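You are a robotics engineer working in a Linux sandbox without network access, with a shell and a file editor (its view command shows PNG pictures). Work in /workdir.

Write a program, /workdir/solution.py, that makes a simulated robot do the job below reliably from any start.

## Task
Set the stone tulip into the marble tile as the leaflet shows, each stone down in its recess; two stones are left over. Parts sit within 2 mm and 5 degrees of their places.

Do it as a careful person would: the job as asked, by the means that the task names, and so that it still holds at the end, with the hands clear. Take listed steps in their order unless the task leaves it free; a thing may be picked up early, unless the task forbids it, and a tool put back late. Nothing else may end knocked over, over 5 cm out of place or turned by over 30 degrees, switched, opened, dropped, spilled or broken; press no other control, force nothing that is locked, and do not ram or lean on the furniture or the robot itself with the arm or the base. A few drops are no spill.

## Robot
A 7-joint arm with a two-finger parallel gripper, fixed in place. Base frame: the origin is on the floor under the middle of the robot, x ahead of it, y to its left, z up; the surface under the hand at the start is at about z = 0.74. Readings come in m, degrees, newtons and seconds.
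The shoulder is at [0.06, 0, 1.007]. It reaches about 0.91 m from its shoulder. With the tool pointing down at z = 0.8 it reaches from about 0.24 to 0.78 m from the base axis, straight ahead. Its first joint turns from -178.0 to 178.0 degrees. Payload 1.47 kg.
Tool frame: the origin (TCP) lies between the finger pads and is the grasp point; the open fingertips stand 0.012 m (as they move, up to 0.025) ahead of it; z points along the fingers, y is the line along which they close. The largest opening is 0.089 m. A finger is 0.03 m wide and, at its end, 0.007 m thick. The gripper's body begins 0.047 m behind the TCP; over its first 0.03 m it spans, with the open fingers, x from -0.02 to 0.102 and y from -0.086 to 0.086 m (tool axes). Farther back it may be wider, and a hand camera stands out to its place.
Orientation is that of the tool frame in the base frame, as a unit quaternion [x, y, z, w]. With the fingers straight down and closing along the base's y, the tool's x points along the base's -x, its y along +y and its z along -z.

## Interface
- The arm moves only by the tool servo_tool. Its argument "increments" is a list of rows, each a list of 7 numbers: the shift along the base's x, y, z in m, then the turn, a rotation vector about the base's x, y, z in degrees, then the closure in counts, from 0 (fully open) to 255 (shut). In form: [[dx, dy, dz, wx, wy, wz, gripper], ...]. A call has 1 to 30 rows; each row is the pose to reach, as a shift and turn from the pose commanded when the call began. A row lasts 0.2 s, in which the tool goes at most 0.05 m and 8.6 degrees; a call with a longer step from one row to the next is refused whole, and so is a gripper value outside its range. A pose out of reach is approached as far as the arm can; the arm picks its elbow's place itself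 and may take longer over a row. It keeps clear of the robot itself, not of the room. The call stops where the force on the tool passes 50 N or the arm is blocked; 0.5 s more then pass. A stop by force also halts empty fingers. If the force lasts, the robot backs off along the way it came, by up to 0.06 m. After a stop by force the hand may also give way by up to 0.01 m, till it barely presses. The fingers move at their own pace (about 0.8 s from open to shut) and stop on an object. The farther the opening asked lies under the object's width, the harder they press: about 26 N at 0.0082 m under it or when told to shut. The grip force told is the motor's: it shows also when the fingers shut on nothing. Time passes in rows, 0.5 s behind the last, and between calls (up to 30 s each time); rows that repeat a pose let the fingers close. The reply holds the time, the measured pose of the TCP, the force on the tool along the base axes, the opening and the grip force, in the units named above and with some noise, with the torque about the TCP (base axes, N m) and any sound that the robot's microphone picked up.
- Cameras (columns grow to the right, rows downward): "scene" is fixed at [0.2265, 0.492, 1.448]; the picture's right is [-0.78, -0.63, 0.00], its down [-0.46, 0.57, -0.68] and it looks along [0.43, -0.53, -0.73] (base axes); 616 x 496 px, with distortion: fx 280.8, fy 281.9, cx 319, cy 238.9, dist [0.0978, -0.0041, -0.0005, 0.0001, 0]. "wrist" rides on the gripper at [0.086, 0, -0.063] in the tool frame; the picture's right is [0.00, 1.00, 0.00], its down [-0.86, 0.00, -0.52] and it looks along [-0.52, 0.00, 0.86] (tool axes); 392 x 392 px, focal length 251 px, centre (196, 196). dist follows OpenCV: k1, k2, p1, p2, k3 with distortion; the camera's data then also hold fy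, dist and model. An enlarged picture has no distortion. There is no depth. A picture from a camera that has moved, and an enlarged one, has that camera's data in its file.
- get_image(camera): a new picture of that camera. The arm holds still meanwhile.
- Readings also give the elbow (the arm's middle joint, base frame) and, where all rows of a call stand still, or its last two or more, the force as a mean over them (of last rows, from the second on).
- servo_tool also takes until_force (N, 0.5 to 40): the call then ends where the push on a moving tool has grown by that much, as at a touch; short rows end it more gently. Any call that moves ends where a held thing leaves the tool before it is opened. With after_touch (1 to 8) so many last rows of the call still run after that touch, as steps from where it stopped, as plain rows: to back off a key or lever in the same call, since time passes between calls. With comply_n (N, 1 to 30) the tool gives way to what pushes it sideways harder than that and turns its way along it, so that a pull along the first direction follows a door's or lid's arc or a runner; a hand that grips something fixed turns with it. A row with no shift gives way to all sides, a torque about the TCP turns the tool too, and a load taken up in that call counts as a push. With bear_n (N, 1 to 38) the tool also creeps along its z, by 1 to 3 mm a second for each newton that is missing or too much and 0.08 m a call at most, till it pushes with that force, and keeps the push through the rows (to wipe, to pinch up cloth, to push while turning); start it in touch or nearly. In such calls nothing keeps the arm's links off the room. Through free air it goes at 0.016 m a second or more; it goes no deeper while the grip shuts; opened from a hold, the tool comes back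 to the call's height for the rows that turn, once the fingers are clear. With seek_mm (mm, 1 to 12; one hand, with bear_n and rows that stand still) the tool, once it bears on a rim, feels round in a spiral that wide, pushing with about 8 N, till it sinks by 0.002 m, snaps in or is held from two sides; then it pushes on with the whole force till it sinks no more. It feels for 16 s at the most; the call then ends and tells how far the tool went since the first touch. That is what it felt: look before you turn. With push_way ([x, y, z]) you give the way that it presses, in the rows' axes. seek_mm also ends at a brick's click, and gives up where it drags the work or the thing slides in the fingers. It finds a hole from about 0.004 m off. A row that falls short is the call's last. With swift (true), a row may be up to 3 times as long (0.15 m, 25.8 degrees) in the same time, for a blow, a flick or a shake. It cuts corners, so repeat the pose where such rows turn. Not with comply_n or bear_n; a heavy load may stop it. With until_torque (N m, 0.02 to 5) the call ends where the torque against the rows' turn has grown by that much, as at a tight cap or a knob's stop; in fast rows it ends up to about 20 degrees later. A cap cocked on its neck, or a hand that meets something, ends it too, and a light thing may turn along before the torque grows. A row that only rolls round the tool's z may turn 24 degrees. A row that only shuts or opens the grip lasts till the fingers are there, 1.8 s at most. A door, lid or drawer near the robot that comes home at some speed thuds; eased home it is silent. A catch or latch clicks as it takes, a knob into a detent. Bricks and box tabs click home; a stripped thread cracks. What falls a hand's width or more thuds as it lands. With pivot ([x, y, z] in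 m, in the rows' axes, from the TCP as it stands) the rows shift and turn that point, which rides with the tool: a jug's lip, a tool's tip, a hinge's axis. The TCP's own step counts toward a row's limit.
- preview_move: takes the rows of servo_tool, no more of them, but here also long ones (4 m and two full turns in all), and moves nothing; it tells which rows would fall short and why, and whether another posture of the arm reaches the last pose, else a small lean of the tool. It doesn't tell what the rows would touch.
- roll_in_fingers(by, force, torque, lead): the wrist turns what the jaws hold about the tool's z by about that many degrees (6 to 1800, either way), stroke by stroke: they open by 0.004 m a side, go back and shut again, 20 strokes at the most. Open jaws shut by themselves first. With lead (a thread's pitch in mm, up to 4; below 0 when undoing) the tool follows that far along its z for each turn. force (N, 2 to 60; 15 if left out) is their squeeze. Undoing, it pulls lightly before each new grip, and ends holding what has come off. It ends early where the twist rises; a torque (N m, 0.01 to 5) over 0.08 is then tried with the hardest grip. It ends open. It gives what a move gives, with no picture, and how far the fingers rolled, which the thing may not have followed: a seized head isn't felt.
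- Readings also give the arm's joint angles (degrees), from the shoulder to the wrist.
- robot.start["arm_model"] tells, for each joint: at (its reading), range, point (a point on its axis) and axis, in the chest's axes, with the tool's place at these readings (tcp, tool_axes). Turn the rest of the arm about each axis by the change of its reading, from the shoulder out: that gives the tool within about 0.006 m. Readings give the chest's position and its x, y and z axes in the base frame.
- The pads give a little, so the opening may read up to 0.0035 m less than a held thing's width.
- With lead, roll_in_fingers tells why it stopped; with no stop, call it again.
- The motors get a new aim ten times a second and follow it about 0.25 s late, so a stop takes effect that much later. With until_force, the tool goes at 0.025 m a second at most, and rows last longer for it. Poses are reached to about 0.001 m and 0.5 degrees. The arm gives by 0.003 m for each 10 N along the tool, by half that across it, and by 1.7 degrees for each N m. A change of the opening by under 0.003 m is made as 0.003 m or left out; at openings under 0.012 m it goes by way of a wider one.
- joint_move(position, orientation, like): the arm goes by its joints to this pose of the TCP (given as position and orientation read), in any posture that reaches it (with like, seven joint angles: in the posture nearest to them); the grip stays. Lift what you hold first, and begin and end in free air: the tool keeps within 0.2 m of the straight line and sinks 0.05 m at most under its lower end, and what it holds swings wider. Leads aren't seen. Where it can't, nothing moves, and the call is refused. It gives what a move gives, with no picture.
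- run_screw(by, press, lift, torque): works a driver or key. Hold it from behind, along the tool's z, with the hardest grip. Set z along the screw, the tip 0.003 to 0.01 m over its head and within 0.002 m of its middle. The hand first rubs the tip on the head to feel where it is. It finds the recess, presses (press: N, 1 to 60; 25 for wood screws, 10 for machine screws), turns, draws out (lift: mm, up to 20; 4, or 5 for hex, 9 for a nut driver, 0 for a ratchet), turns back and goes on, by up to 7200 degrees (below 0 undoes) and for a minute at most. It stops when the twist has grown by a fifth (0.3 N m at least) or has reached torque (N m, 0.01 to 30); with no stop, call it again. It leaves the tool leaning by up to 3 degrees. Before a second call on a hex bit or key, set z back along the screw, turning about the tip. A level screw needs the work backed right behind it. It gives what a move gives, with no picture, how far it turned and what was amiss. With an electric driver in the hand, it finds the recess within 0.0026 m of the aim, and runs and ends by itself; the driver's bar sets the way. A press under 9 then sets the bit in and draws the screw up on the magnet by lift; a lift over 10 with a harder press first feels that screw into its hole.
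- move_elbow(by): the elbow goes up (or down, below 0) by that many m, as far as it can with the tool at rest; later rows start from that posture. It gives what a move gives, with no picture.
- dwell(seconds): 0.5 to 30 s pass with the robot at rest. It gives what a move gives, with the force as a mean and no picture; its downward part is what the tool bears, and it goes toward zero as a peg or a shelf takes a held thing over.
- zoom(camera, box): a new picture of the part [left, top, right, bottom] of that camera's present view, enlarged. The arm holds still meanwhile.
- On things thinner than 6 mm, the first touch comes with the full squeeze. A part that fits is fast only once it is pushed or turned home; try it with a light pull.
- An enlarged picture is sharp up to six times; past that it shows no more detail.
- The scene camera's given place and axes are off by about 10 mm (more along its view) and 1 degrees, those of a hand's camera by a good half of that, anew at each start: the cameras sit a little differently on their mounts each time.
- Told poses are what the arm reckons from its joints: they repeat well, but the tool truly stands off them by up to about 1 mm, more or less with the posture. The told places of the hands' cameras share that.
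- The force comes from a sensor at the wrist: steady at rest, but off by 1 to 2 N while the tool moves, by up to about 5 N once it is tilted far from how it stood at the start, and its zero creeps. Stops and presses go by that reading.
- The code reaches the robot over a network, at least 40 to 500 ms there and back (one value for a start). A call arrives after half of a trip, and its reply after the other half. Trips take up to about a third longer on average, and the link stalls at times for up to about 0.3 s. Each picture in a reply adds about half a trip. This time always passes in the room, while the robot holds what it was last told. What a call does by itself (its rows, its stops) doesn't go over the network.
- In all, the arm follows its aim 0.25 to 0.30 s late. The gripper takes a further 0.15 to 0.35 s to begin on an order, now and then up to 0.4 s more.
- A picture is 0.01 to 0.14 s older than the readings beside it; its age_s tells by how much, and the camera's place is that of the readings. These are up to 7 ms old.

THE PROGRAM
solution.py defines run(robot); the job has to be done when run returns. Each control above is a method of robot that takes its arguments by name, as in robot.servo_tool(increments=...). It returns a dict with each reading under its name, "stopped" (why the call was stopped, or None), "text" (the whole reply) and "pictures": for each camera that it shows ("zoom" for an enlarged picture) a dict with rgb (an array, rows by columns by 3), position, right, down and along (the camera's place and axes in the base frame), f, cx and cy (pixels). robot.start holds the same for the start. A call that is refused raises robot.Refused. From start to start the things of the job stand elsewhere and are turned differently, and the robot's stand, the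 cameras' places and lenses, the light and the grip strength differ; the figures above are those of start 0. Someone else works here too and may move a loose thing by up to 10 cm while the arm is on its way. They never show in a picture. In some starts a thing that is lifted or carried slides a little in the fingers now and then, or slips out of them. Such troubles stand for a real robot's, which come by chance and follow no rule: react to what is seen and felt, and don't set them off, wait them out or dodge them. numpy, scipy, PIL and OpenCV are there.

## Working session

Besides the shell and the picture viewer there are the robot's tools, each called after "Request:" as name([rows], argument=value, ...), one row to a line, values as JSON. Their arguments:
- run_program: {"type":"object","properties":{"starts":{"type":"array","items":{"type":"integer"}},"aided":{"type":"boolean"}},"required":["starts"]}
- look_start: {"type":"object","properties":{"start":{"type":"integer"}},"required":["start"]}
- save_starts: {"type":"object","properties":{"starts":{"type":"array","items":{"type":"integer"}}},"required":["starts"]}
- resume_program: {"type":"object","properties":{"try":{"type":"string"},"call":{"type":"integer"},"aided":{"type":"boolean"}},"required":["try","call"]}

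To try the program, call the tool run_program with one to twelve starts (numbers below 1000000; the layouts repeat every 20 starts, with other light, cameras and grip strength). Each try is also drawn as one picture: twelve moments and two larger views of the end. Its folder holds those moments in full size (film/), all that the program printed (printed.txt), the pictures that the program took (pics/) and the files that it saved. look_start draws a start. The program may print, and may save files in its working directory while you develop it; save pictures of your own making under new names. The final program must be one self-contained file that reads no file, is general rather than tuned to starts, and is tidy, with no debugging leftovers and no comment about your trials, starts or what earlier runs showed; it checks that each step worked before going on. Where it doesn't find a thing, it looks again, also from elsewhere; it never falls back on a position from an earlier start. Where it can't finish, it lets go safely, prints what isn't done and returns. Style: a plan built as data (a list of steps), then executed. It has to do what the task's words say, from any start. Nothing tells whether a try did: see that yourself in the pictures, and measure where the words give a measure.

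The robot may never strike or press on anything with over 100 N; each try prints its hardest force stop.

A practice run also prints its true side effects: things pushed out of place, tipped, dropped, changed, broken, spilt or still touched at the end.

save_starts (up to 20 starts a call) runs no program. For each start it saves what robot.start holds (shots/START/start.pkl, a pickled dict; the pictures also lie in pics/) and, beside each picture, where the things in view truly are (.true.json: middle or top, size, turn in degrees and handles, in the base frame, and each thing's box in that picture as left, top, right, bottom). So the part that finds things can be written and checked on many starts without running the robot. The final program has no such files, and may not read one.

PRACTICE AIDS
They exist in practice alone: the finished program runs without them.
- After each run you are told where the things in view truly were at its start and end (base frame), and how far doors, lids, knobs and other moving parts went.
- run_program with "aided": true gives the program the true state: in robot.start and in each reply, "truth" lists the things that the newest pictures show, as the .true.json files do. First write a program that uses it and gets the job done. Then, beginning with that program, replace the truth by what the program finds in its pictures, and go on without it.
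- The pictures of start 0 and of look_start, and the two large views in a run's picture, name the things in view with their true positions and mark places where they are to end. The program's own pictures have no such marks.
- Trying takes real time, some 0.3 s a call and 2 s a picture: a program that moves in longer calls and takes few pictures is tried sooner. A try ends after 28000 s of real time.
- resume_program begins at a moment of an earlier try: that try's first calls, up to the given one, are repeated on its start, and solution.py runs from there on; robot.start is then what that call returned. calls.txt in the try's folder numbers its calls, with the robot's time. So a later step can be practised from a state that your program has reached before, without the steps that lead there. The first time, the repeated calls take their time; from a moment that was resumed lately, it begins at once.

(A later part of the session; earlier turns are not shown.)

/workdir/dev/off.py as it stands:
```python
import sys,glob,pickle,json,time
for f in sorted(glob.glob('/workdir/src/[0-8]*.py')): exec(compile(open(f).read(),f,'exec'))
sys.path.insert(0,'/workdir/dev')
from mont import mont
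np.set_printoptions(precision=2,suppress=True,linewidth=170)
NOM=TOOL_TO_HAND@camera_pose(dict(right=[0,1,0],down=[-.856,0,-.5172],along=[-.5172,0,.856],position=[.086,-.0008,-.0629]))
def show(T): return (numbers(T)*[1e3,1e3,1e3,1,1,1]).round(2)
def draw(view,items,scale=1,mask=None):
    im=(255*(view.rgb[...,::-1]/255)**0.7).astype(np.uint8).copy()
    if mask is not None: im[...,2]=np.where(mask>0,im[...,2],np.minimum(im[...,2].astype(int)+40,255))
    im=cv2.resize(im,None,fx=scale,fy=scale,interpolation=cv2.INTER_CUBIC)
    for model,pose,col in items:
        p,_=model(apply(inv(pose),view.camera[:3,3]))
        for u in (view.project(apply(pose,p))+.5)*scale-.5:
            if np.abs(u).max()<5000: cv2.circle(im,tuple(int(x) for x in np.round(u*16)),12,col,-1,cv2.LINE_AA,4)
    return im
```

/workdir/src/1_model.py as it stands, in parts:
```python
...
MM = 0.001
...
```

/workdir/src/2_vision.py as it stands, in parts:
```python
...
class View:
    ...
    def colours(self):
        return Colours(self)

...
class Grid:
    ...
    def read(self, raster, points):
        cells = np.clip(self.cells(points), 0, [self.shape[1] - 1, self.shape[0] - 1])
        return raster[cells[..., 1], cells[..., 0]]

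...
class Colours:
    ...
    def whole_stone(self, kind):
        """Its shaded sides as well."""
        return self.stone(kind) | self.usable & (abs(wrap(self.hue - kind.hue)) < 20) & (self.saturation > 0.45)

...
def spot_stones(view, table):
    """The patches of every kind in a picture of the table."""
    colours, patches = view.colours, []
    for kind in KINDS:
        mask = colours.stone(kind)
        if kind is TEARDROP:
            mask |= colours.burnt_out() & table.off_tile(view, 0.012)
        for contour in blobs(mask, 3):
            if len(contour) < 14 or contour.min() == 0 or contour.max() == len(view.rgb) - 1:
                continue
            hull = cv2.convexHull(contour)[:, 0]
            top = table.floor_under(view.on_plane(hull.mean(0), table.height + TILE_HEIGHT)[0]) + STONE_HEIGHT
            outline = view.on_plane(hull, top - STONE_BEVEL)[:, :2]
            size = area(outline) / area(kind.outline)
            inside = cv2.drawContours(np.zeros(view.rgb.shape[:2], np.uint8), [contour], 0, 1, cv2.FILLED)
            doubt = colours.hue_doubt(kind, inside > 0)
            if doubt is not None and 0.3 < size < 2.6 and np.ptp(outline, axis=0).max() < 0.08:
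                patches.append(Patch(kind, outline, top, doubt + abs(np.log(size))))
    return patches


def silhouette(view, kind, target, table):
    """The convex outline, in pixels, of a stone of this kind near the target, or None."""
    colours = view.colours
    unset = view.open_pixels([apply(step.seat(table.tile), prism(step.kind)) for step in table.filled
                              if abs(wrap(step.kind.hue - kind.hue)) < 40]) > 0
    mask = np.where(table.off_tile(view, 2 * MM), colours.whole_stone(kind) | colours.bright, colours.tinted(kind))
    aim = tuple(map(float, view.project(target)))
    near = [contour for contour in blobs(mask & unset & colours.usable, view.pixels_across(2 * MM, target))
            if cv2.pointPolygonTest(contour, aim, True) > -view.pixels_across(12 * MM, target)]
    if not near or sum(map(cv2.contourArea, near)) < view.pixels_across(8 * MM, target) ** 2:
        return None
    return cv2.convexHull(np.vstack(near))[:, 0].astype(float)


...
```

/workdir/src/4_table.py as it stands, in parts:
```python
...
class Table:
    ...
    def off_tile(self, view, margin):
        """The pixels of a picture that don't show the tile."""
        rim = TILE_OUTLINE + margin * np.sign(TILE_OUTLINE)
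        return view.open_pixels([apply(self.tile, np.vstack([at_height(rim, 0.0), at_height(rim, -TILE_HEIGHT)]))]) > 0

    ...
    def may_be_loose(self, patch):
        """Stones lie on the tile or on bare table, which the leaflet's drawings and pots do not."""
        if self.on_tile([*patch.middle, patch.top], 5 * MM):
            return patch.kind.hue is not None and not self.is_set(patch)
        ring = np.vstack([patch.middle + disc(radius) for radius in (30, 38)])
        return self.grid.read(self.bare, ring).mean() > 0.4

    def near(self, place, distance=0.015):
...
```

```bash
cd /workdir && cat src/5_job.py
```

```text
# ---------------------------------------------------------------- choosing grips

CARRY_HEIGHT = 40 * MM      # of a carried stone over the table
JAW_ROOM = 5 * MM           # between each open jaw and the stone
EMPTY_JAWS = 8 * MM         # jaws that close further than this hold nothing
IN_THE_MOUTH = 3.6 * MM     # a stone this near its seat is between the bevels of its recess
ON_THE_BOTTOM = 1.2 * MM
NUDGES = ((-0.2, 0), (-0.7, 0), (0.8, 0), (0, 0.6), (0, -0.6), (-1.2, 0), (1.2, 0))     # ahead and aside, in mm
FAIR_FIT, GOOD_FIT, SURE_FIT = 0.45, 0.55, 0.62


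@dataclass
class Grip:
    hand: np.ndarray        # the hand's pose in the stone's frame
    width: float            # of the stone between the jaws
    pitch: float

    @property
    def opening(self):
        return self.width + 2 * JAW_ROOM


def make_grip(kind, stone, place, heading, pitch, tip_height):
    """Fingers beside `place`, their lowest corner at `tip_height`, both in the frame that holds `stone`."""
    spans = (apply(stone, prism(kind))[:, :2] - place) @ frame(yaw=heading)[:2, 1]
    drop, tilt = fingertip_drop(np.ptp(spans)), frame(pitch=pitch)
    corner = apply(tilt, [-FINGER_HALF_WIDTH, 0, -drop])
    contact = apply(tilt, [-FINGER_HALF_WIDTH * min(1, pitch / 30), 0, -drop])
    shift = frame(-contact[0], (spans.max() + spans.min()) / 2, tip_height - corner[2])
    return Grip(inv(stone) @ frame(*place, 0, heading) @ shift @ tilt, np.ptp(spans), pitch)


def setting_grips(kind):
    """Upright or nearly upright grips on a stone's upper half, with which it can be set."""
    return [make_grip(kind, frame(), np.array([x, y]) * MM, heading + flip, pitch, RECESS_DEPTH + 0.8 * MM)
            for x, y, heading in kind.grips for flip in (0, 180) for pitch in (0, 4, 8, 12, 16)]


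def fetching_grips(kind, stone):
    """Grips at any heading and lean that can bring a stone to a better place, the best first."""
    heights = apply(stone, prism(kind))[:, 2]
    middle = apply(stone, [0, 0, STONE_HEIGHT / 2])
    lines = [(0, stone[:3, :3] @ frame(yaw=heading)[:3, 1], apply(stone, [x * MM, y * MM, STONE_HEIGHT / 2]))
             for x, y, heading in kind.grips]
    lines += [(15, stone[:3, 1], middle), (50, stone[:3, 2], middle)]
    options = []
    for heading in range(0, 360, 5):
        ahead, across = frame(yaw=heading)[:3, :2].T
        askew, place = min((handicap + np.degrees(np.arccos(min(1, abs(line @ across)))), tuple(place))
                           for handicap, line, place in lines)
        for pitch in (0, 10, 20, 25, 30, 35, 40, 45, 50):
            for short in (0, 5 * MM):
                for lift in np.arange(2 * MM, np.ptp(heights) - 3 * MM, 3.3 * MM):
                    cost = askew + pitch / 2 + 2 * (short + lift) / MM
                    options.append((cost, (place - short * ahead)[:2], heading, pitch, heights.min() + lift))
    for _, *option in sorted(options, key=lambda option: option[0]):
        yield make_grip(kind, stone, *option)


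def equal_turns(kind):
    return [frame(yaw=yaw) for yaw in np.arange(0, 360, kind.symmetry)]


def face_up(stone):
    """The same stone with its frame on whichever face is the lower one."""
    return stone if stone[2, 2] >= 0 else stone @ frame(z=STONE_HEIGHT, pitch=180)


# ---------------------------------------------------------------- the job

class Inlay:
    """Carries out the plan, checking each step and starting it over after a setback."""

    def __init__(self, robot):
        self.arm = Arm(robot)
        self.table = Table()
        self.kind = None        # of the stone in the jaws
        self.held = None        # its pose in the hand's frame
        self.surveys = 0

    # -- getting about

    def can_stand(self, relief, pose, width, room=JAW_ROOM, rise=0.05):
        """Whether the hand can come straight down to this pose and close its jaws to `width`."""
        return (self.arm.reaches(pose) and self.arm.reaches(raised(pose, rise))
                and self.table.is_clear(relief, pose, hand_probes(width + 2 * room, fingertip_drop(width))))

    def probes(self):
        """Points on the hand and on what it holds."""
        hand = hand_probes(self.arm.opening, fingertip_drop(self.arm.opening))
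        return hand if self.held is None else np.vstack([hand, apply(self.held, prism(self.kind))])

    def headroom(self):
        return apply(self.arm.aim, self.probes())[:, 2].min() - self.table.height

    def perch(self):
        """Draw back high over the table, as far as the arm's present posture lets it."""
        arm = self.arm
        bearing = np.clip(arm.bearing(arm.aim[:3, 3]), -10, 45)
        for goal in (raised(arm.aim, max(0.08 - self.headroom(), 0.01)),
                     frame(*arm.polar(0.52, bearing), self.table.height + 0.26, bearing)):
            with suppress(Setback):
                arm.glide(goal, 0.12, tries=5)
        if self.headroom() < 0.07:
            raise Setback("the hand can't get clear of the table")

    def get_ready(self):
        """From high over the table, take the posture in which the work is done."""
        bearing = np.clip(self.arm.bearing(self.arm.aim[:3, 3]), 0, 40)
        self.arm.unwind(frame(*self.arm.polar(0.55, bearing), self.table.height + 0.19, bearing))

    def travel(self, goal):
        """Rise clear of everything, go over to the goal, and turn nearer in where that is needed."""
        arm, table = self.arm, self.table
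        if arm.is_wound_up():
            self.perch()
            self.get_ready()
        speed = 0.2 if self.held is None else 0.12
        if self.headroom() < CARRY_HEIGHT - 3 * MM:
            arm.glide(raised(arm.aim, CARRY_HEIGHT - self.headroom()), speed / 2)
        relief, probes = table.relief(), self.probes()

        def drawn_in(pose):
            place = arm.polar(np.clip(arm.distance(pose[:3, 3]), 0.42, 0.58), arm.bearing(pose[:3, 3]))
            return frame(*place - pose[:2, 3]) @ pose

        def is_open(route):
            legs = [arm.course(*ends) for ends in zip([arm.aim] + route, route)]
            poses = [frame(*start + (end - start) * share) for start, end in legs
                     for share in np.linspace(0.1, 0.9, 17)]
            return all(arm.reaches(pose) and table.is_clear(relief, pose, probes) for pose in poses)

        routes = [[goal], [drawn_in(goal), goal], [drawn_in(arm.aim), goal],
                  [drawn_in(arm.aim), drawn_in(goal), goal]]
        over_all = [raised(pose, 0.03) for pose in routes[-1]] + [goal]
        for pose in next((route for route in routes if is_open(route)), over_all):
            arm.glide(pose, speed)

    def visit(self, target, distance, twists, count):
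        """Go to up to `count` places from which the camera sees the target aslant, with little glare."""
        relief = self.table.relief()
        poses = []
        for twist in twists:
            heading = self.arm.bearing(target) + twist
            for pitch, aslant in ((0, 28), (50, -22)):
                pose = frame(yaw=heading, pitch=pitch)
                camera = apply(frame(*target, heading, -aslant), [0, 0, distance])
                pose[:3, 3] = camera - apply(pose, self.arm.mount[:3, 3])
                if self.can_stand(relief, pose, FULL_OPENING, 0, 0):
                    poses.append(pose)
                    break
        for pose in poses[:count]:
            self.travel(pose)
            self.arm.set_jaws(FULL_OPENING)
            yield pose

    # -- getting to know the table

    def survey(self):
        """Take pictures of the whole table, from other places each time, and spot the tile in them."""
        arm, table = self.arm, self.table
        shift = (0, -12, 5, -6)[self.surveys % 4]
        rows = [((0.45, 0.33, 48), (-18, 7, 32, 57)),
                ((0.57, 0.30, 24) if self.surveys % 3 < 2 else (0.42, 0.28, 15), (45, 20, -5, -30))]
        self.surveys += 1
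        arm.set_jaws(FULL_OPENING)
        views = []
        for (distance, height, pitch), bearings in rows:
            for bearing in np.add(bearings, shift):
                arm.unwind(frame(*arm.polar(distance, bearing), table.height + height, bearing, pitch))
                views.append(arm.look())
        self.get_ready()
        match = max((spot_tile(view, table.height + TILE_HEIGHT) for view in views), key=lambda fit: fit.support)
        if match.support < 0.45:
            raise Setback("the tile was not found")
        table.tile = match.pose
        table.chart(views)
        return views

    def fit_tile(self, view, spread, reach):
        hidden = [] if self.held is None else [apply(view.hand @ self.held, prism(self.kind))]
        fit = fit_edges([view.sight(hidden)], tile_edges(self.table.empty), self.table.tile, spread, reach,
                        bright_inside=True)
        if fit.support < GOOD_FIT:
            raise Setback("the tile is not where it was")
        return fit.pose

    def locate_tile(self, view, reach=4 * MM):
        spread = (reach / MM / 2, reach / MM / 2, 0.05, reach / MM / 6, 0.02, 0.02)
        x, y, _, yaw = numbers(self.fit_tile(view, spread, reach))[:4]
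        self.table.tile = frame(x, y, self.table.height + TILE_HEIGHT, yaw)

    def calibrate(self):
        """Find how the camera truly sits, from views all round the tile and one touch on it."""
        arm, table = self.arm, self.table
        views, tiles = [], []
        relief = table.relief()
        for twist, pitch in ((0, 25), (-70, 0), (-135, 10), (0, 0), (70, 15), (135, 0)):
            middle = table.tile[:3, 3]
            pose = frame(yaw=arm.bearing(middle) + twist, pitch=pitch)
            pose[:3, 3] = middle - apply(pose @ arm.mount, [0, -0.02, 0.26])
            if self.can_stand(relief, pose, FULL_OPENING, 0, 0):
                self.travel(pose)
                views.append(arm.look())
                table.tile = spot_tile(views[-1], table.height + TILE_HEIGHT).pose
                table.tile = self.fit_tile(views[-1], (4, 4, 4, 2, 1, 1), 10 * MM)
                tiles.append(self.fit_tile(views[-1], (4, 4, 4, 2, 2, 2), 3 * MM))
        if len(views) < 3:
            raise Setback("the tile can't be seen from enough sides")
        _, table.tile, misfit = calibrated_mount(views, tiles, None)
        if misfit > 2.5 * MM:
            raise Setback("the views of the tile disagree")

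        arm.set_jaws(0.01)
        touch = raised(table.tile @ frame(y=3 * MM), fingertip_drop(0.01))
        touch = min((touch @ frame(yaw=yaw) for yaw in (0, 180)), key=lambda pose: abs(arm.twist(pose)))
        self.travel(raised(touch, 0.025))
        arm.glide(raised(touch, 0.008), 0.05)
        if arm.feel(raised(touch, -0.008), 3, MM) or abs(arm.pose[2, 3] - touch[2, 3]) > 3.5 * MM:
            raise Setback("the fingers did not meet the tile where it was seen")
        arm.mount, table.tile, _ = calibrated_mount(views, tiles, arm.pose[2, 3] - fingertip_drop(arm.opening))
        table.height = table.tile[2, 3] - TILE_HEIGHT

    def prepare(self):
        views = self.survey()
        self.calibrate()
        for view in views:
            view.mount = self.arm.mount
        self.table.chart(views)

    # -- finding stones

    def lies_flat(self, stone):
        return slant(stone) < 3 and abs(stone[2, 3] - self.table.height) < 2 * MM

    def examine(self, patch):
        """The exact pose of the stone behind a patch, or None if no such stone is there."""
        table, kind = self.table, patch.kind
        target = np.r_[patch.middle, patch.top - STONE_HEIGHT / 2]
        views, outlines = [], []
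        for _ in self.visit(target, 0.2, (0, 90, -90, 45, -45), 3):
            view = self.arm.look(target, 0.11)
            outline = silhouette(view, kind, target, table)
            if outline is None:
                break
            views.append(view)
            outlines.append(outline)
            for middle in (centroid(view.on_plane(outline, target[2])[:, :2]), patch.middle):
                if not table.on_tile(target):
                    fit = search_lying_stone(view, kind, middle, table.height)
                    if fit.support > SURE_FIT and shows_colour(view, kind, fit.pose):
                        return fit.pose
        if len(views) > 1:
            fit = search_any_attitude(views, outlines, kind)
            if fit.support > SURE_FIT and any(shows_colour(view, kind, fit.pose) for view in views):
                stone = face_up(fit.pose)
                return frame(*stone[:2, 3], table.height, numbers(stone)[3]) if self.lies_flat(stone) else stone
        return None

    def find(self, step):
        """The pose of a stone for this step; one that has fallen on the tile comes first."""
        table = self.table
        seat = step.seat(table.tile)[:2, 3]
        patches = [patch for patch in table.patches
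                   if patch.kind is step.kind and self.arm.distance(patch.middle) < 0.92]
        patches.sort(key=lambda patch: (not table.on_tile([*patch.middle, patch.top]), patch.doubt > 0,
                                        max(patch.doubt, 1.3), norm(patch.middle - seat)))
        for patch in patches[:3]:
            stone = self.examine(patch)
            if stone is not None:
                table.forget(patch.middle)
                table.note(step.kind, stone)
                return stone
        raise Setback(f"no {step.kind.name} stone was found")

    # -- taking and putting down stones

    def plan_setting(self, step, stone):
        """The best grip that both takes this stone and sets it, and the turn to set it in; or None."""
        if not self.lies_flat(stone):
            return None
        relief = self.table.relief(without=middle_of(step.kind, stone))
        seat = step.seat(self.table.tile)
        options = []
        for grip in setting_grips(step.kind):
            if not self.can_stand(relief, stone @ grip.hand, grip.width):
                continue
            taking = self.arm.twist(stone @ grip.hand)
            for turn in equal_turns(step.kind):
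                hand = seat @ turn @ grip.hand
                if self.can_stand(relief, hand, grip.width, 3 * MM, 0.03):
                    setting = self.arm.twist(hand)
                    effort = (abs(taking) + abs(setting) + abs(taking - setting) + grip.width / MM) / 100
                    options.append((grip.pitch + effort + 20 * (self.arm.stretch(hand) < CRAMPED), grip, turn))
        return min(options, key=lambda option: option[0])[1:] if options else None

    def take(self, kind, stone, grip):
        """Look at the stone once more from just above, and close the jaws on it."""
        arm = self.arm
        arm.set_jaws(grip.opening + 0.02)
        self.travel(raised(stone @ grip.hand, 0.045))
        view = arm.look(middle_of(kind, stone), 0.08)
        if self.lies_flat(stone):
            fit = fit_lying_stone(view, kind, stone)
        else:
            fit = fit_edges([view.sight()], stone_contour(kind), stone, (1.5, 1.5, 1.5, 2, 2, 2), 4 * MM)
        if fit.support < FAIR_FIT:
            raise Setback(f"the {kind.name} stone is not where it was")
        arm.set_jaws(grip.opening)
        if not arm.feel(frame(*numbers(fit.pose @ grip.hand)[:4], grip.pitch), 4, 3 * MM):
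            raise Setback("the fingers met something on the way down")
        arm.set_jaws(0)
        if not EMPTY_JAWS < arm.opening < grip.width + 3 * MM:
            raise Setback(f"the jaws closed to {arm.opening / MM:.0f} mm, not on the {kind.name} stone")
        self.table.forget(middle_of(kind, stone))
        self.kind, self.held = kind, inv(arm.pose) @ fit.pose

    def measure_held(self):
        """Measure how the stone sits in the jaws; gives how far that is from what was thought.

        Its height and tilt in the jaws are known from the table that it was taken off.
        """
        view = self.arm.look(middle_of(self.kind, self.arm.pose @ self.held), 0.07)
        fit = fit_edges([(view, view.open_pixels())], stone_edges(self.kind, jaws=self.held[1, :3]),
                        view.hand @ self.held, (2, 2, 0.1, 4, 0.1, 0.1), 5 * MM, starts=80)
        if fit.support < GOOD_FIT:
            raise Setback(f"the {self.kind.name} stone sits askew in the jaws")
        before, self.held = self.held, inv(view.hand) @ fit.pose
        return norm(apply(self.held, prism(self.kind)) - apply(before, prism(self.kind)), axis=1).max()

    def check_held(self):
        if self.arm.opening < EMPTY_JAWS or "left the tool" in (self.arm.reading["stopped"] or ""):
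            raise Setback(f"the {self.kind.name} stone slipped out of the jaws")

    def let_go(self):
        self.arm.set_jaws(self.arm.opening + 7 * MM)
        self.held = None

    def put_down(self, step):
        """Lay the held stone on bare table, as flat as may be, and where it can be taken for setting."""
        arm, table = self.arm, self.table
        relief = table.relief()
        pitch = min([numbers(arm.aim)[4], *range(-10, 51, 5)],
                    key=lambda pitch: round(slant(face_up(frame(pitch=pitch) @ self.held)) / 4))
        lowest = apply(frame(pitch=pitch), self.probes())[:, 2].min()
        options = []
        for spot in table.free_spots(arm.aim[:3, 3], arm)[:40:4]:
            for twist in (np.clip(arm.twist(arm.aim), -100, 100), 0, 30, -30, 60, -60, 90, -90):
                pose = frame(0, 0, table.height - lowest, arm.bearing(spot) + twist, pitch)
                pose[:2, 3] = spot - middle_of(self.kind, pose @ self.held)[:2]
                if self.can_stand(relief, raised(pose, 3 * MM), arm.opening):
                    options.append(pose)
        if not options:
            raise Setback("there is no free room on the table")
        pose = next((pose for pose in options if self.plan_setting(step, pose @ self.held)), options[0])
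        self.travel(raised(pose, CARRY_HEIGHT))
        arm.feel(raised(pose, -0.012), 4, 2.5 * MM)
        self.check_held()
        table.note(self.kind, arm.pose @ self.held)
        self.let_go()

    def fetch(self, step, stone):
        """Bring a stone that lies too far out, hemmed in, tipped or on edge to a better place."""
        relief = self.table.relief(without=middle_of(step.kind, stone))
        grip = next((grip for grip in fetching_grips(step.kind, stone)
                     if self.can_stand(relief, stone @ grip.hand, grip.width)), None)
        if grip is None:
            raise Setback(f"the {step.kind.name} stone can't be reached")
        self.take(step.kind, stone, grip)
        was_swung_round = self.lies_flat(stone) and self.arm.opening < grip.width - 8 * MM
        if was_swung_round:
            self.let_go()
            self.table.note(step.kind, stone)
        else:
            self.put_down(step)

    # -- setting stones

    def aim_at_recess(self, step, turn):
        """Carry the stone over its recess; gives the pose of the hand at which it will be down."""
        hover = CARRY_HEIGHT - TILE_HEIGHT + RECESS_DEPTH
        self.travel(raised(step.seat(self.table.tile) @ turn @ inv(self.held), hover))
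        self.check_held()
        self.locate_tile(self.arm.look())
        if self.measure_held() > 0.9 * MM:
            raise Setback(f"the {self.kind.name} stone has slid in the jaws")
        return step.seat(self.table.tile) @ turn @ inv(self.held)

    def probe(self, goal):
        """Lower the held stone until it bears on something; gives how far above the goal that is."""
        arm = self.arm
        arm.glide(raised(goal, max(arm.aim[2, 3] - goal[2, 3], RECESS_DEPTH + 4 * MM)), 0.05)
        arm.feel(raised(goal, -8 * MM), 8, MM)
        self.check_held()
        gap = arm.pose[2, 3] - goal[2, 3]
        if gap > RECESS_DEPTH + 3 * MM:
            raise Setback(f"something lies in the way of the {self.kind.name} stone")
        return gap

    def insert(self, step, goal):
        """Feel the stone into its recess, going on from wherever it sank deepest, and let go."""
        heading, least = frame(yaw=numbers(goal)[3]), np.inf
        for nudge in NUDGES:
            aim = frame(*apply(heading, [*nudge, 0]) * MM) @ goal
            gap = self.probe(aim)
            if gap < ON_THE_BOTTOM:
                self.let_go()
                return
            if gap < least - 0.3 * MM:
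                goal, least = aim, gap
        if self.probe(goal) > IN_THE_MOUTH:
            raise Setback(f"the {step.name} does not go into its recess")
        self.let_go()
        self.press_home(step)

    def press_home(self, step):
        """Press on a stone that was let go in the mouth of its recess, and feel that it is down."""
        arm = self.arm
        arm.glide(raised(arm.aim, 0.02), 0.08)
        arm.set_jaws(0.01)
        top = step.seat(self.table.tile)[2, 3] + STONE_HEIGHT - self.table.height
        arm.feel(raised(arm.aim, top - self.headroom() - 10 * MM), 8, MM)
        if self.headroom() > top + 1.5 * MM:
            raise Setback(f"the {step.name} stands proud of its recess")

    def shows_down(self, view, step):
        """Whether the picture has the edges of a stone's top where they are when it is down."""
        seat = step.seat(self.table.tile)
        fit = fit_edges([view.sight()], stone_edges(step.kind, sunk=True), seat,
                        (1.5, 1.5, 0.05, 2, 0.05, 0.05), 4 * MM)
        off = numbers(inv(seat) @ fit.pose)
        return fit.support > FAIR_FIT and norm(off[:2]) < 1.7 * MM and (abs(off[3]) < 4 or step.kind is ROUND)

    def close_up(self, step):
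        return self.arm.look(middle_of(step.kind, step.seat(self.table.tile)), 0.08)

    def set_stone(self, step):
        if step in self.table.filled:
            return
        for _ in range(5):
            stone = self.find(step)
            plan = self.plan_setting(step, stone)
            if plan:
                break
            self.fetch(step, stone)
        else:
            raise Setback(f"no grip serves to set the {step.name}")
        grip, turn = plan
        self.take(step.kind, stone, grip)
        self.measure_held()
        self.insert(step, self.aim_at_recess(step, turn))
        self.arm.glide(raised(self.arm.aim, 0.04), 0.08)
        self.arm.set_jaws(grip.opening + 0.01)
        view = self.close_up(step)
        if not (self.shows_down(view, step) and shows_colour(view, step.kind, step.seat(self.table.tile))):
            raise Setback(f"the {step.name} is not seen down in its recess")
        self.table.filled.append(step)

    def inspect(self):
        """Look at the tile from two sides, and count as done the steps whose stones are down in both."""
        table = self.table
        down, coloured, views = PLAN, set(), []
        for twists in ((80, 50, 110, 20), (-80, -50, -110, -20)):
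            if next(self.visit(table.tile[:3, 3], 0.27, twists, 1), None) is None:
                raise Setback("the tile can't be seen from both sides")
            views.append(self.arm.look())
            self.locate_tile(views[-1], 9 * MM)
            view = self.arm.look(table.tile[:3, 3], 0.26)
            coloured |= {step for step in PLAN if shows_colour(view, step.kind, step.seat(table.tile))}
            down = [step for step in down if self.shows_down(view, step)
                    or (step in coloured or step in table.filled) and self.shows_down(self.close_up(step), step)]
        table.filled = [step for step in down if step in coloured]
        return views

    # -- the whole

    def clear_hand(self):
        """Lay down what the jaws still hold, and draw back."""
        arm = self.arm
        arm.follow([arm.aim] * 3)
        if self.held is not None and arm.opening > EMPTY_JAWS:
            try:
                self.put_down(next(step for step in self.table.empty if step.kind is self.kind))
            except Setback:
                arm.feel(raised(arm.aim, -self.headroom() - 5 * MM), 4, 3 * MM)
        self.let_go()
        self.perch()

    def recover(self):
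        """After a setback: find out afresh where everything is and which steps are done."""
        self.clear_hand()
        self.table.chart(self.survey() + self.inspect())

    def persist(self, action, remedy, attempts=8):
        for attempt in range(attempts):
            try:
                if attempt:
                    remedy()
                action()
                return True
            except (Setback, self.arm.robot.Refused) as setback:
                print(f"Setback: {setback}.")
        return False

    def work(self):
        """Go through the plan; again, if the final inspection finds a stone out of its recess."""
        for _ in range(3):
            actions = [partial(self.set_stone, step) for step in PLAN] + [self.inspect]
            if not all(self.persist(action, self.recover) for action in actions):
                return False
            if not self.table.empty:
                return True
            self.persist(self.recover, self.clear_hand)
        return False

    def run(self):
        if self.persist(self.prepare, self.clear_hand) and self.work():
            print("All ten stones are down in their recesses.")
            return
        with suppress(Setback, self.arm.robot.Refused):
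            self.clear_hand()
        print(f"Not done: {', '.join(step.name for step in self.table.empty) or 'the final inspection'}.")


def run(robot):
    Inlay(robot).run()
```

```bash
cd /workdir && cat mk.sh dev/debug.py dev/chaos.py dev/odd.sh dev/t_chart2.py dev/t_odd2.py; ls; ls tries 2>/dev/null | head -50
```

```text
#!/bin/bash
cd /workdir
cat src/[0-8]*.py > solution.py
[ "$1" = final ] || cat dev/debug.py >> solution.py
[ "$1" = chaos ] && cat dev/chaos.py >> solution.py
python -c "import solution" && wc -l solution.py


# ======== development tracing (not part of the final program) ========
import pickle as _pk, time as _tm, traceback as _tb
np.set_printoptions(precision=2, suppress=True, linewidth=200)
_LOG = []; _S = {}
def _sh(T): return (numbers(T) * [1e3, 1e3, 1e3, 1, 1, 1]).round(2)
def _p(*a): print(f"[{_S['job'].arm.reading['t']:6.1f}]", *a)
def _wrap(owner, name, after=None, before=None):
    f = getattr(owner, name) if not isinstance(owner, dict) else owner[name]
    def g(*a, **k):
        if before: before(*a, **k)
        r = f(*a, **k)
        if after: after(r, *a, **k)
        return r
    if isinstance(owner, dict): owner[name] = g
    else: setattr(owner, name, g)
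def _look(v, arm, *a, **k):
    j = _S['job']; v.n = len(_LOG)
    _LOG.append(dict(jpg=cv2.imencode('.png', v.rgb.astype(np.uint8))[1], f=v.focal, c=v.centre, hand=v.hand, mount=v.mount, opening=v.opening,
                     who=[x.name for x in _tb.extract_stack()][-3], held=j.held, kind=j.kind and j.kind.name, tile=j.table.tile, t=arm.reading['t'],
                     filled=[s.name for s in j.table.filled], height=j.table.height, fits=[]))
_wrap(Arm, 'look', _look)
def _fit(r, sights, model, guess, *a, **k):
    who = [x.name for x in _tb.extract_stack()]
    search = 'search_lying_stone' in who or 'search_any_attitude' in who
    for v, _ in sights:
        pts = v.project(apply(r.pose, model(apply(inv(r.pose), v.camera[:3, 3]))[0]))
        _LOG[v.n]['fits'].append(dict(pose=r.pose, guess=guess, support=r.support, pts=pts.astype(np.float32), patch=search))
    if not search and 'calibrate' not in who:
        w = [x for x in who if x in ('take', 'aim_at_recess', 'inspect', 'recover', 'shows_down', 'measure_held', 'fit_tile')]; w = [x.replace('aim_at_recess', 'insert') for x in w]
        if 'inspect' in w and 'shows_down' in w and (_S.get('step') is not None and _S['step'].name not in _LOG[v.n]['filled'] or r.support > .6 and norm(_sh(inv(guess) @ r.pose)[:2]) < 0.9): return
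        _p(f' pic{v.n}', '/'.join(w), 'd', _sh(inv(guess) @ r.pose), 'sup %.2f' % r.support, ('held %s' % _sh(inv(v.hand) @ r.pose)) if 'measure_held' in w else '')
_wrap(globals(), 'fit_edges', _fit)
_wrap(globals(), 'search_lying_stone', lambda r, v, k, *a: _p(f' pic{v.n} lying', k.name, _sh(r.pose), 'sup %.2f' % r.support))
_wrap(globals(), 'search_any_attitude', lambda r, v, o, k: _p(f' pic{v[0].n} ATTITUDE', k.name, _sh(r.pose), 'SUP %.2f' % r.support))
_wrap(globals(), 'calibrated_mount', lambda r, v, t, h: _p('calib', len(v), _sh(inv(v[0].mount) @ r[0]), _sh(r[1]), 'misfit %.2f' % (r[2] * 1e3), h))
def _follow(ok, arm, poses, **k):
    r = arm.reading
    if not ok: _p('  stop', (r['stopped'] or 'SHORT')[:70], 'err', ((arm.pose - poses[-1])[:3, 3] * 1e3).round(1), 'F', r['ft_force'], 'w', r['width'], '' if 'until_force' in k else r['joint angles'])
    if 'sound' in r['text'] or 'heard' in r['text']: _p('  SOUND', [l for l in r['text'].split('\n') if 'sound' in l or 'heard' in l])
_wrap(Arm, 'follow', _follow)
_wrap(Arm, 'unwind', lambda r, arm, *a: _p('  unwind', arm.reading['joint angles'], arm.reading['stopped']))
_wrap(Table, 'chart', lambda r, t, v: _p('chart', ' '.join(f"{p.kind.name[:3]}({p.middle[0]:.3f},{p.middle[1]:.3f};{p.doubt:.1f})" for p in t.patches), 'leaflet', t.leaflet.max()))
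_wrap(Inlay, 'set_stone', before=lambda j, s: _p('STEP', s.name))
_wrap(Inlay, 'take', lambda r, j, k, st, g, **kw: _p(' took w', j.arm.opening, 'of %.4f' % g.width, 'grip', _sh(g.hand), 'pitch %.0f' % g.pitch, 'r %.3f' % j.arm.distance(st[:3, 3]), 'q', j.arm.reading['joint angles']))
_wrap(Inlay, 'fetch', before=lambda j, s, st: _p(' FETCH r %.3f' % j.arm.distance(st[:3, 3])))
_wrap(Inlay, 'perch', before=lambda j: _p(' PERCH', j.arm.reading['joint angles']))
_wrap(Inlay, 'press_home', before=lambda j, s: _p(' PRESS_HOME'))
_wrap(Inlay, 'inspect', lambda r, j: _p(' inspected', len(j.table.filled), [s.name for s in j.table.empty][:3]))
_wrap(Inlay, 'put_down', lambda r, j, s: _p(' PUT DOWN', _sh(j.arm.pose)))
_wrap(Inlay, 'shows_down', before=lambda j, v, s: _S.update(step=s))
_run = run
def run(robot):
    job = _S['job'] = Inlay(robot)
    try:
        job.run()
    finally:
        _pk.dump(_LOG, open('log.pkl', 'wb'))
        if job.table.tile is not None: print('TILE', _sh(job.table.tile), 'pictures', len(_LOG), 'cpu %.0f' % _tm.process_time())
        print('.\n' * 0 + ' ' * 2600)

# ======== practice only: let stones fall over the tile to exercise the recovery ========
_aim = Inlay.aim_at_recess
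def _chaos(j, step, turn):
    rng = _S.setdefault('rng', np.random.default_rng(int(abs(j.table.tile[0, 3]) * 1e7)))
    done = _S.setdefault('dropped', set())
    if step.name not in done and rng.random() < 0.5:
        done.add(step.name)
        goal = raised(step.seat(j.table.tile) @ turn @ inv(j.held), CARRY_HEIGHT - TILE_HEIGHT + RECESS_DEPTH)
        sc = rng.choice([0.008, 0.03, 0.06])
        goal = frame(*rng.normal(size=2) * sc) @ goal @ frame(yaw=rng.normal() * 20)
        if j.arm.reaches(goal):
            j.travel(goal)
            _p('CHAOS drop', step.name, _sh(inv(j.table.tile) @ j.arm.pose @ j.held))
            j.arm.set_jaws(j.arm.opening + 0.006); j.arm.set_jaws(0)
            raise Setback('chaos')
    return _aim(j, step, turn)
Inlay.aim_at_recess = _chaos
#!/bin/bash
cd /workdir
dev/brief.sh "$@" | grep -v "STEP\|calib\|chart\|PUT DOWN\|FETCH\|TILE\|inspected 10\|inspect/\|PRESS_HOME\|PERCH\|Setback: the move was stopped in row.*held\|insert/fit_tile.*sup 0.[6-9]\|take d.*sup 0.[6-9]" | sed 's/stop stopped in row [0-9]*: the held thing left the tool; the commanded pose is/SLIP/' | cut -c1-130
exec(open('/workdir/dev/t_exam.py').read().split("if __name__=='__main__':\n  sup")[0])
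import os
from multiprocessing import Pool
LF={}
def one(run):
    L=load(run); out=[]; n=0
    while n<len(L):
        if L[n]['who']!='survey': n+=1; continue
        m=n
        while m<len(L) and L[m]['who'] in('survey','locate_tile','inspect','close_up'): m+=1
        ref=next((e for e in L[m:] if e['who']=='examine'),None)
        if ref is not None and run!='009_start15':
            T=table_of(ref); vs=[mkview(e) for e in L[n:m] if e['who'] in('survey','locate_tile')]
            for v in vs: v.mount=ref['mount']
            T.chart(vs)
            need={}; YEL=np.array(next(t['centre'][:2] for t in json.load(open('/workdir/dev/yel.json'))[str(int(run.split('start')[1])%20)]))
            for s in T.empty: need[s.kind]=need.get(s.kind,0)+1
            msg=[]
            for k in KINDS[:6]:
                P=[p for p in T.patches if p.kind is k and p.middle[0]<.95 and norm(p.middle-YEL)>.02]
                if len(P)<need.get(k,0) or need.get(k,0) and len(P)>need[k]+(k is TEARDROP) or any(T.on_tile([*p.middle,.76]) for p in P if not need.get(k,0)): msg.append(f"{k.name} need {need.get(k,0)}: "+' '.join(f"({p.middle[0]:.3f},{p.middle[1]:.3f};{p.doubt:.1f})" for p in P))
            pts=T.grid.points(0)[...,:2]; lf=pts[(T.leaflet>0)&(T.leaflet<.01)]
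            if len(lf)==0: msg.append('NO LEAFLET')
            else:
                c=lf.mean(0); ln=np.ptp(lf[:,1]); ref0=LF.setdefault(run,c)
                if not .39<ln<.48 or norm(c-ref0)>.025 or c[0]<.76: msg.append(f'leaflet {c.round(3)} len {ln:.2f} first {ref0.round(3)}')
            class A: polar=staticmethod(lambda d,b: np.array([.06,0])+d*frame(yaw=b)[:2,0])
            fs=len(T.free_spots(np.zeros(3),A))
            if fs<80: msg.append(f'free {fs}')
            out.append((run,n,msg))
        n=m
    return out
runs=sorted(os.path.basename(r) for r in sum([glob.glob('/workdir/runs/'+p) for p in sys.argv[1].split(',')],[]))
with Pool(8) as p: R=sum(p.map(one,runs),[])
print(len(R))
for r in R:
    if r[2]: print(*r)
exec(open('/workdir/dev/t_exam.py').read().split("if __name__=='__main__':\n  sup")[0])
import re
from multiprocessing import Pool
cases=[]
for f in sorted(sum([glob.glob(f'/workdir/runs/{p}/printed.txt') for p in sys.argv[1].split(',')],[])):
    for l in open(f):
        m=re.search(r'pic(\d+) ATTITUDE (\w+ \w+) \[.*SUP ([\d.]+)',l)
        if m: cases.append((f.split('/')[3],int(m.group(1)),m.group(2),float(m.group(3))))
def one(c):
    run,n,k,old=c; k=K[k]; L=load(run); m=n
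    while m<min(n+3,len(L)) and L[m]['who']=='examine': m+=1
    vs=[mkview(e) for e in L[n:m]]; T=table_of(L[n])
    A=np.zeros((3,3)); b=np.zeros(3)
    for v in vs:
        d=v.camera[:3,:3]@np.r_[(np.array([195.5,195.5])-v.centre)/v.focal,1]; d/=norm(d); P=np.eye(3)-np.outer(d,d); A+=P; b+=P@v.camera[:3,3]
    tgt=np.linalg.solve(A,b)
    os_=[silhouette(v,k,tgt,T) for v in vs]
    vo=[(v,o) for v,o in zip(vs,os_) if o is not None]
    if len(vo)<2: return f'{run} {n} no silhouettes',None
    vs,os_=zip(*vo); f=search_any_attitude(vs,os_,k); ims=[]
    for v,o in zip(vs,os_):
        im=draw(v,[(stone_contour(k),f.pose,(255,0,255))]); cv2.polylines(im,[o.astype(np.int32)],True,(255,0,0),1); ims.append(im[66:326,66:326])
    im=np.hstack(ims+[ims[0]*0]*(3-len(ims))); cv2.putText(im,f'{run} {n} {f.support:.2f}',(3,14),0,.5,(0,0,255),1)
    return f"{run[4:]} {n} {k.name[-5:]} old {old} new {f.support:.2f} mid {(middle_of(k,f.pose)*1e3).round()} slant {slant(face_up(f.pose)):.0f}",(f.support,im)
with Pool(8) as p: R=p.map(one,cases)
for r in R: print(r[0])
W=sorted([r[1] for r in R if r[1]],key=lambda x:x[0])[int(sys.argv[2]):][:8]; W=[w[1] for w in W]; W+=[W[0]*0]*(len(W)%2)
cv2.imwrite('v/a.png',np.vstack([np.hstack(W[i:i+2]) for i in range(0,len(W),2)]))
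dev
mk.sh
pics
runs
shots
solution.py
src
src_v1
start0
v
```

```bash
cd /workdir && python - <<'E'
import re
p='src/4_table.py'; s=open(p).read()
s=s.replace("""        return self.grid.read(self.bare, ring).mean() > 0.4
""","""        return self.grid.read(self.bare, ring).mean() > 0.4 and not self.grid.read(self.leaflet, patch.outline).any()
""")
open(p,'w').write(s)
p='src/2_vision.py'; s=open(p).read()
s=s.replace("if doubt is not None and 0.3 < size < 2.6","if doubt is not None and doubt < 5 and 0.3 < size < 2.6")
s=s.replace("table.off_tile(view, 2 * MM), colours.whole_stone(kind)","table.off_tile(view, -MM), colours.whole_stone(kind)")
open(p,'w').write(s)
E
./mk.sh; time python dev/t_chart2.py '00[89]_*,01*' | cut -c1-260 | head -50; time python dev/t_odd2.py '011*,010*,009_start14,009_start4' 0
```

```text
1511 solution.py
86
008_start5 0 ['leaflet [0.85 0.36] len 0.38 first [0.85 0.36]']
009_start19 0 ['purple square need 2: (0.537,0.036;0.2) (0.550,0.427;0.5) (0.452,0.271;2.9)']
009_start6 0 ['orange teardrop need 2: (0.679,0.303;0.5) (0.642,-0.061;0.5) (0.625,-0.130;1.6) (0.946,0.323;2.7)']
011_start24 71 ['orange teardrop need 2: (0.682,0.335;0.4) (0.558,-0.253;0.5) (0.267,0.199;1.3) (0.768,0.381;1.9)']
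011_start24 86 ['orange teardrop need 2: (0.683,0.183;0.1) (0.558,-0.254;0.2) (0.264,0.686;0.7) (0.770,0.381;1.7)']
011_start24 134 ['orange teardrop need 1: (0.743,0.011;0.2) (0.268,0.299;1.3) (0.769,0.379;1.7)']
011_start36 74 ['green leaf need 2: (0.606,0.470;0.2)']
start14 103 round old 0.82 new 0.83 mid [435.  63. 764.] slant 22
start4 45 rdrop old 0.41 new 0.40 mid [769. 380. 755.] slant 28
start15 30  vase old 0.88 new 0.88 mid [463. 197. 764.] slant 0
start21 42  leaf old 0.78 new 0.78 mid [565. 244. 764.] slant 2
start21 68 petal old 0.8 new 0.81 mid [605. 288. 765.] slant 1
start21 95 rdrop old 0.73 new 0.73 mid [508. 372. 764.] slant 0
start23 29  vase old 0.83 new 0.83 mid [673. 247. 766.] slant 1
start23 60  leaf old 0.39 new 0.75 mid [692. 228. 769.] slant 90
start23 75  leaf old 0.42 new 0.78 mid [692. 228. 769.] slant 90
start23 78  leaf old 0.38 new 0.77 mid [691. 228. 769.] slant 90
start23 93  leaf old 0.39 new 0.79 mid [692. 228. 769.] slant 90
start23 108  leaf old 0.38 new 0.69 mid [692. 228. 769.] slant 89
start23 111  leaf old 0.36 new 0.77 mid [692. 228. 770.] slant 90
start23 126  leaf old 0.48 new 0.77 mid [692. 228. 769.] slant 90
start23 129  leaf old 0.36 new 0.81 mid [692. 228. 769.] slant 90
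start23 144  leaf old 0.4 new 0.80 mid [692. 228. 769.] slant 90
start23 147  leaf old 0.39 new 0.79 mid [692. 228. 769.] slant 90
start23 162  leaf old 0.39 new 0.73 mid [691. 228. 769.] slant 89
start24 106 rdrop old 0.78 new 0.78 mid [685. 183. 765.] slant 1
start24 146 rdrop old 0.8 new 0.80 mid [745.  11. 764.] slant 0
start24 186 round old 0.79 new 0.79 mid [743.   1. 764.] slant 1
start36 45  vase old 0.65 new 0.74 mid [446. 202. 764.] slant 11
start36 61  vase old 0.74 new 0.75 mid [446. 202. 764.] slant 11
start36 87  leaf old 0.8 new 0.80 mid [353. 296. 765.] slant 0
start36 121  leaf old 0.36 new 0.37 mid [453. 488. 750.] slant 75
start36 184  leaf old 0.35 new 0.36 mid [453. 487. 750.] slant 74
real	0m23.456s
user	0m43.314s
sys	0m2.779s

real	0m16.279s
user	0m30.922s
sys	0m0.957s
```

```bash
cd /workdir && grep -n "chart\|CHAOS\|Setback\|STEP" runs/011_start36/printed.txt | cut -c1-330 | head -30; cat dev/t_exam.py | head -40; cat dev/pp.py
```

```text
10:[  19.3] chart blu(0.531,0.484;0.3) red(0.741,-0.095;0.5) gre(0.609,0.476;0.5) gre(0.642,0.138;0.5) ora(0.738,0.424;0.5) ora(0.681,-0.134;0.7) tea(0.755,0.117;0.7) tea(0.455,0.491;0.8) yel(0.717,0.529;0.8) yel(0.680,-0.131;1.1) ora(0.446,0.342;1.8) pur(0.522,0.486;1.9) ora(0.490,0.257;1.9) pur(0.681,0.057;2.3) pur(0.790,0.344
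14:[  65.0] chart blu(0.530,0.482;0.2) red(0.737,-0.096;0.5) gre(0.641,0.138;0.5) gre(0.607,0.472;0.5) ora(0.731,0.420;0.5) ora(0.675,-0.135;0.7) tea(0.752,0.116;0.7) tea(0.453,0.485;0.8) yel(0.715,0.529;0.8) yel(0.675,-0.132;1.1) ora(0.447,0.341;1.9) pur(0.521,0.482;1.9) ora(0.490,0.254;1.9) pur(0.675,0.055;2.3) pur(0.784,0.341
15:[  65.0] STEP vase
18:Setback: the blue vase stone is not where it was.
29:[ 103.7] chart blu(0.580,0.419;0.2) ora(0.677,-0.133;0.2) ora(0.733,0.424;0.4) gre(0.606,0.471;0.5) gre(0.642,0.138;0.6) red(0.737,-0.094;0.6) ora(0.949,-0.379;0.8) tea(0.453,0.486;0.8) tea(0.752,0.115;0.8) yel(0.716,0.525;0.9) ora(1.021,-0.382;1.5) pur(0.576,0.419;1.8) ora(0.451,0.332;1.8) ora(0.487,0.256;1.8) ora(0.486,0.31
33:[ 120.1] chart blu(0.580,0.419;0.2) ora(0.677,-0.133;0.2) ora(0.733,0.424;0.4) gre(0.641,0.136;0.5) gre(0.606,0.471;0.5) red(0.737,-0.094;0.6) ora(0.949,-0.379;0.8) tea(0.453,0.486;0.8) tea(0.752,0.115;0.8) yel(0.716,0.525;0.9) ora(0.485,0.321;1.4) ora(0.483,0.261;1.5) ora(1.021,-0.382;1.5) pur(0.576,0.419;1.8) ora(0.451,0.33
34:[ 120.1] STEP vase
39:[ 143.1] CHAOS drop vase [  7.93 -75.73  22.11  29.19  -0.05  -0.05]
40:Setback: chaos.
51:[ 175.0] chart blu(0.446,0.199;0.3) gre(0.641,0.137;0.5) yel(0.716,0.527;0.5) gre(0.606,0.472;0.6) ora(0.732,0.421;0.6) red(0.735,-0.096;0.7) tea(0.452,0.487;0.8) ora(0.675,-0.132;0.8) tea(0.751,0.115;0.8) ora(0.408,0.249;1.6) ora(0.490,0.242;1.6) ora(0.485,0.260;1.9) pur(0.674,0.054;2.3) pur(0.784,0.342;2.6) bla(0.621,-0.032
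55:[ 191.3] chart blu(0.447,0.202;0.3) gre(0.641,0.137;0.5) yel(0.716,0.527;0.5) gre(0.606,0.472;0.6) ora(0.732,0.421;0.6) red(0.735,-0.096;0.7) tea(0.452,0.487;0.8) ora(0.675,-0.132;0.8) tea(0.751,0.115;0.8) ora(0.485,0.320;1.4) ora(0.484,0.260;1.4) ora(0.408,0.249;1.6) ora(0.490,0.242;1.6) ora(0.533,0.318;1.9) ora(0.518,0.214;
56:[ 191.3] STEP vase
58:Setback: no blue vase stone was found.
69:[ 233.1] chart blu(0.446,0.204;0.3) ora(0.733,0.422;0.4) ora(0.677,-0.133;0.5) red(0.737,-0.096;0.5) gre(0.642,0.138;0.6) gre(0.606,0.471;0.6) tea(0.752,0.115;0.7) tea(0.453,0.487;0.8) yel(0.675,-0.136;0.9) yel(0.716,0.525;1.0) ora(0.449,0.336;1.6) ora(0.485,0.316;1.9) ora(0.498,0.250;2.0) pur(0.674,0.054;2.2) pur(0.785,0.345
73:[ 249.2] chart blu(0.447,0.202;0.3) ora(0.733,0.422;0.4) gre(0.640,0.136;0.5) ora(0.677,-0.133;0.5) red(0.737,-0.096;0.5) gre(0.606,0.471;0.6) tea(0.752,0.115;0.7) tea(0.453,0.487;0.8) yel(0.675,-0.136;0.9) yel(0.716,0.525;1.0) ora(0.484,0.320;1.5) ora(0.449,0.336;1.6) ora(0.486,0.263;1.7) ora(0.533,0.317;2.0) pur(0.674,0.054
74:[ 249.2] STEP vase
89:[ 340.4] STEP left leaf
94:[ 366.1] CHAOS drop left leaf [ -93.87   18.04   21.79 -112.24   -0.16    0.04]
95:Setback: chaos.
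106:[ 397.9] chart ora(0.733,0.422;0.4) red(0.737,-0.096;0.5) ora(0.675,-0.134;0.5) gre(0.607,0.473;0.5) yel(0.715,0.528;0.6) tea(0.752,0.115;0.7) tea(0.453,0.485;0.8) yel(0.675,-0.130;1.1) ora(0.447,0.339;1.8) pur(0.675,0.055;2.4) pur(0.786,0.343;2.4) bla(0.621,-0.033;0.1) leaflet 0.28
111:[ 413.9] chart ora(0.733,0.422;0.4) red(0.737,-0.096;0.5) ora(0.675,-0.134;0.5) gre(0.607,0.473;0.5) yel(0.715,0.528;0.6) gre(0.354,0.295;0.7) tea(0.752,0.115;0.7) tea(0.453,0.485;0.8) yel(0.675,-0.130;1.1) ora(0.485,0.321;1.4) ora(0.487,0.263;1.7) ora(0.447,0.339;1.8) ora(0.532,0.318;2.1) pur(0.675,0.055;2.4) pur(0.786,0.34
112:[ 413.9] STEP left leaf
123:Setback: there is no free room on the table.
135:[ 522.7] chart gre(0.304,0.545;0.5) ora(0.732,0.422;0.6) gre(0.607,0.469;0.6) red(0.736,-0.096;0.8) tea(0.453,0.487;0.8) ora(0.675,-0.131;0.9) tea(0.750,0.113;0.9) yel(0.716,0.527;1.0) ora(0.490,0.244;1.6) ora(0.408,0.251;1.6) ora(0.450,0.334;1.7) ora(0.490,0.309;1.9) ora(0.538,0.311;2.0) pur(0.675,0.055;2.4) pur(0.784,0.342
140:[ 538.9] chart gre(0.304,0.545;0.5) ora(0.732,0.422;0.6) gre(0.607,0.469;0.6) red(0.736,-0.096;0.8) tea(0.453,0.487;0.8) ora(0.675,-0.131;0.9) tea(0.750,0.113;0.9) yel(0.716,0.527;1.0) ora(0.222,0.280;1.1) ora(0.484,0.320;1.5) ora(0.483,0.261;1.5) ora(0.408,0.251;1.6) ora(0.450,0.334;1.7) ora(0.538,0.311;2.0) pur(0.675,0.055
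141:[ 538.9] STEP left leaf
148:Setback: there is no free room on the table.
160:[ 601.3] chart ora(0.676,-0.134;0.4) yel(0.715,0.529;0.5) gre(0.607,0.474;0.6) red(0.737,-0.095;0.6) ora(0.733,0.423;0.6) gre(0.305,0.545;0.6) gre(0.453,0.488;0.7) tea(0.751,0.114;0.7) tea(0.452,0.487;0.8) ora(0.487,0.253;1.8) pur(0.785,0.344;2.3) pur(0.675,0.055;2.3) bla(0.622,-0.032;0.1) leaflet 0.28
165:[ 617.5] chart ora(0.676,-0.134;0.4) yel(0.715,0.529;0.5) gre(0.607,0.474;0.6) red(0.737,-0.095;0.6) ora(0.733,0.423;0.6) gre(0.305,0.545;0.6) gre(0.453,0.488;0.7) tea(0.751,0.114;0.7) tea(0.452,0.487;0.8) ora(0.221,0.420;1.2) ora(0.484,0.260;1.4) ora(0.485,0.320;1.5) ora(0.533,0.317;2.0) ora(0.419,0.316;2.0) ora(0.458,0.329
166:[ 617.5] STEP left leaf
exec(open('/workdir/dev/pp.py').read().split("if __name__")[0])
import time
K={k.name:k for k in KINDS}
def table_of(e):
    T=Table(); T.height=e['height']; T.tile=e['tile']; T.filled=[s for s in PLAN if s.name in e['filled']]; return T
if __name__=='__main__':
  sup=[]; wrong=[]
  for run in sys.argv[1:]:
    L=load(run)
    for n,e in enumerate(L):
        if e['who']!='take' or e['fits'][0]['support']<.6: continue
        true=e['fits'][0]['pose']
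        nx=[x for x in L[n:n+3] if x['who']=='fit_held']
        m=n-1
        if L[n+1]['who']!='fit_held': continue
        k=K[L[n+1]['kind']]
        while L[m]['who']=='examine':
            v=mkview(L[m]); T=table_of(L[m]); tgt=middle_of(k,true)+[.003,-.002,0]
            if abs(true[2,3]-T.height)>.003 or np.abs(v.project(tgt)-196).max()>60: break
            o=silhouette(v,k,tgt,T)
            if o is None: print(run,m,k.name,'no silhouette'); m-=1; continue
            c=centroid(v.on_plane(o,tgt[2])[:,:2]); f=search_lying_stone(v,k,c,T.height)
            err=norm(f.pose[:2,3]-true[:2,3])*1e3; sup.append(f.support)
            if f.support<.7 or err>1.6 or not shows_colour(v,k,f.pose): print(run,m,k.name,'c %.1f sup %.2f err %.1f'%(norm(c-middle_of(k,true)[:2])*1e3,f.support,err),shows_colour(v,k,f.pose))
            if k in (PETAL,): wrong.append([search_lying_stone(v,o,c,T.height).support for o in (TEARDROP,LEAF)])
            m-=1
  print(len(sup),np.percentile(sup,[0,5,25,50]),np.array(wrong).T)
import sys,pickle
exec(open('/workdir/dev/off.py').read())
def load(run): 
    d=(glob.glob(f'/workdir/runs/{run}') or glob.glob(f'/workdir/runs/{run}*'))[0]
    L=pickle.load(open(d+'/log.pkl','rb'))
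    if int(run[:3])<12:
        v=mkview(L[0]); v.rgb=cv2.imread(d+'/pics/000_wrist.png')[...,::-1].astype(np.float32); b=white_balance(v)
        for e in L: e['balance']=b
    return L
def mkview(e):
    rgb=cv2.imdecode(e['jpg'],1)
    v=View(dict(rgb=rgb,f=e['f'],cx=e['c'][0]+.5,cy=e['c'][1]+.5),e['hand'],e['mount'],e['opening'],e.get('balance',1.0)); return v
if __name__=='__main__':
    L=load(sys.argv[1]); ims=[]
    sc=float(sys.argv[2])
    for n in sys.argv[3:]:
        e=L[int(n)]; im=cv2.imdecode(e['jpg'],1)[...,::-1].copy()
        im=cv2.resize(im,None,fx=sc,fy=sc,interpolation=cv2.INTER_CUBIC)
        fits=[f for f in e['fits'] if not f['patch']]+sorted([f for f in e['fits'] if f['patch']],key=lambda f:-f['support'])[:1]
        for f in fits:
            for p in f['pts']:
                cv2.circle(im,tuple(int(x) for x in np.round((p+.5)*sc-.5)),1,(255,0,255),-1)
        cv2.putText(im,f"{n} {e['who']}",(4,16),0,.55,(0,255,255),2)
        ims.append(im)
    per=max(1,int(1600//ims[0].shape[1]))
    while len(ims)%per and len(ims)>per: ims.append(ims[0]*0)
    rows=[np.hstack(ims[i:i+per]) for i in range(0,len(ims),per)]
    cv2.imwrite('/workdir/v/pp.png',np.vstack(rows))
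```

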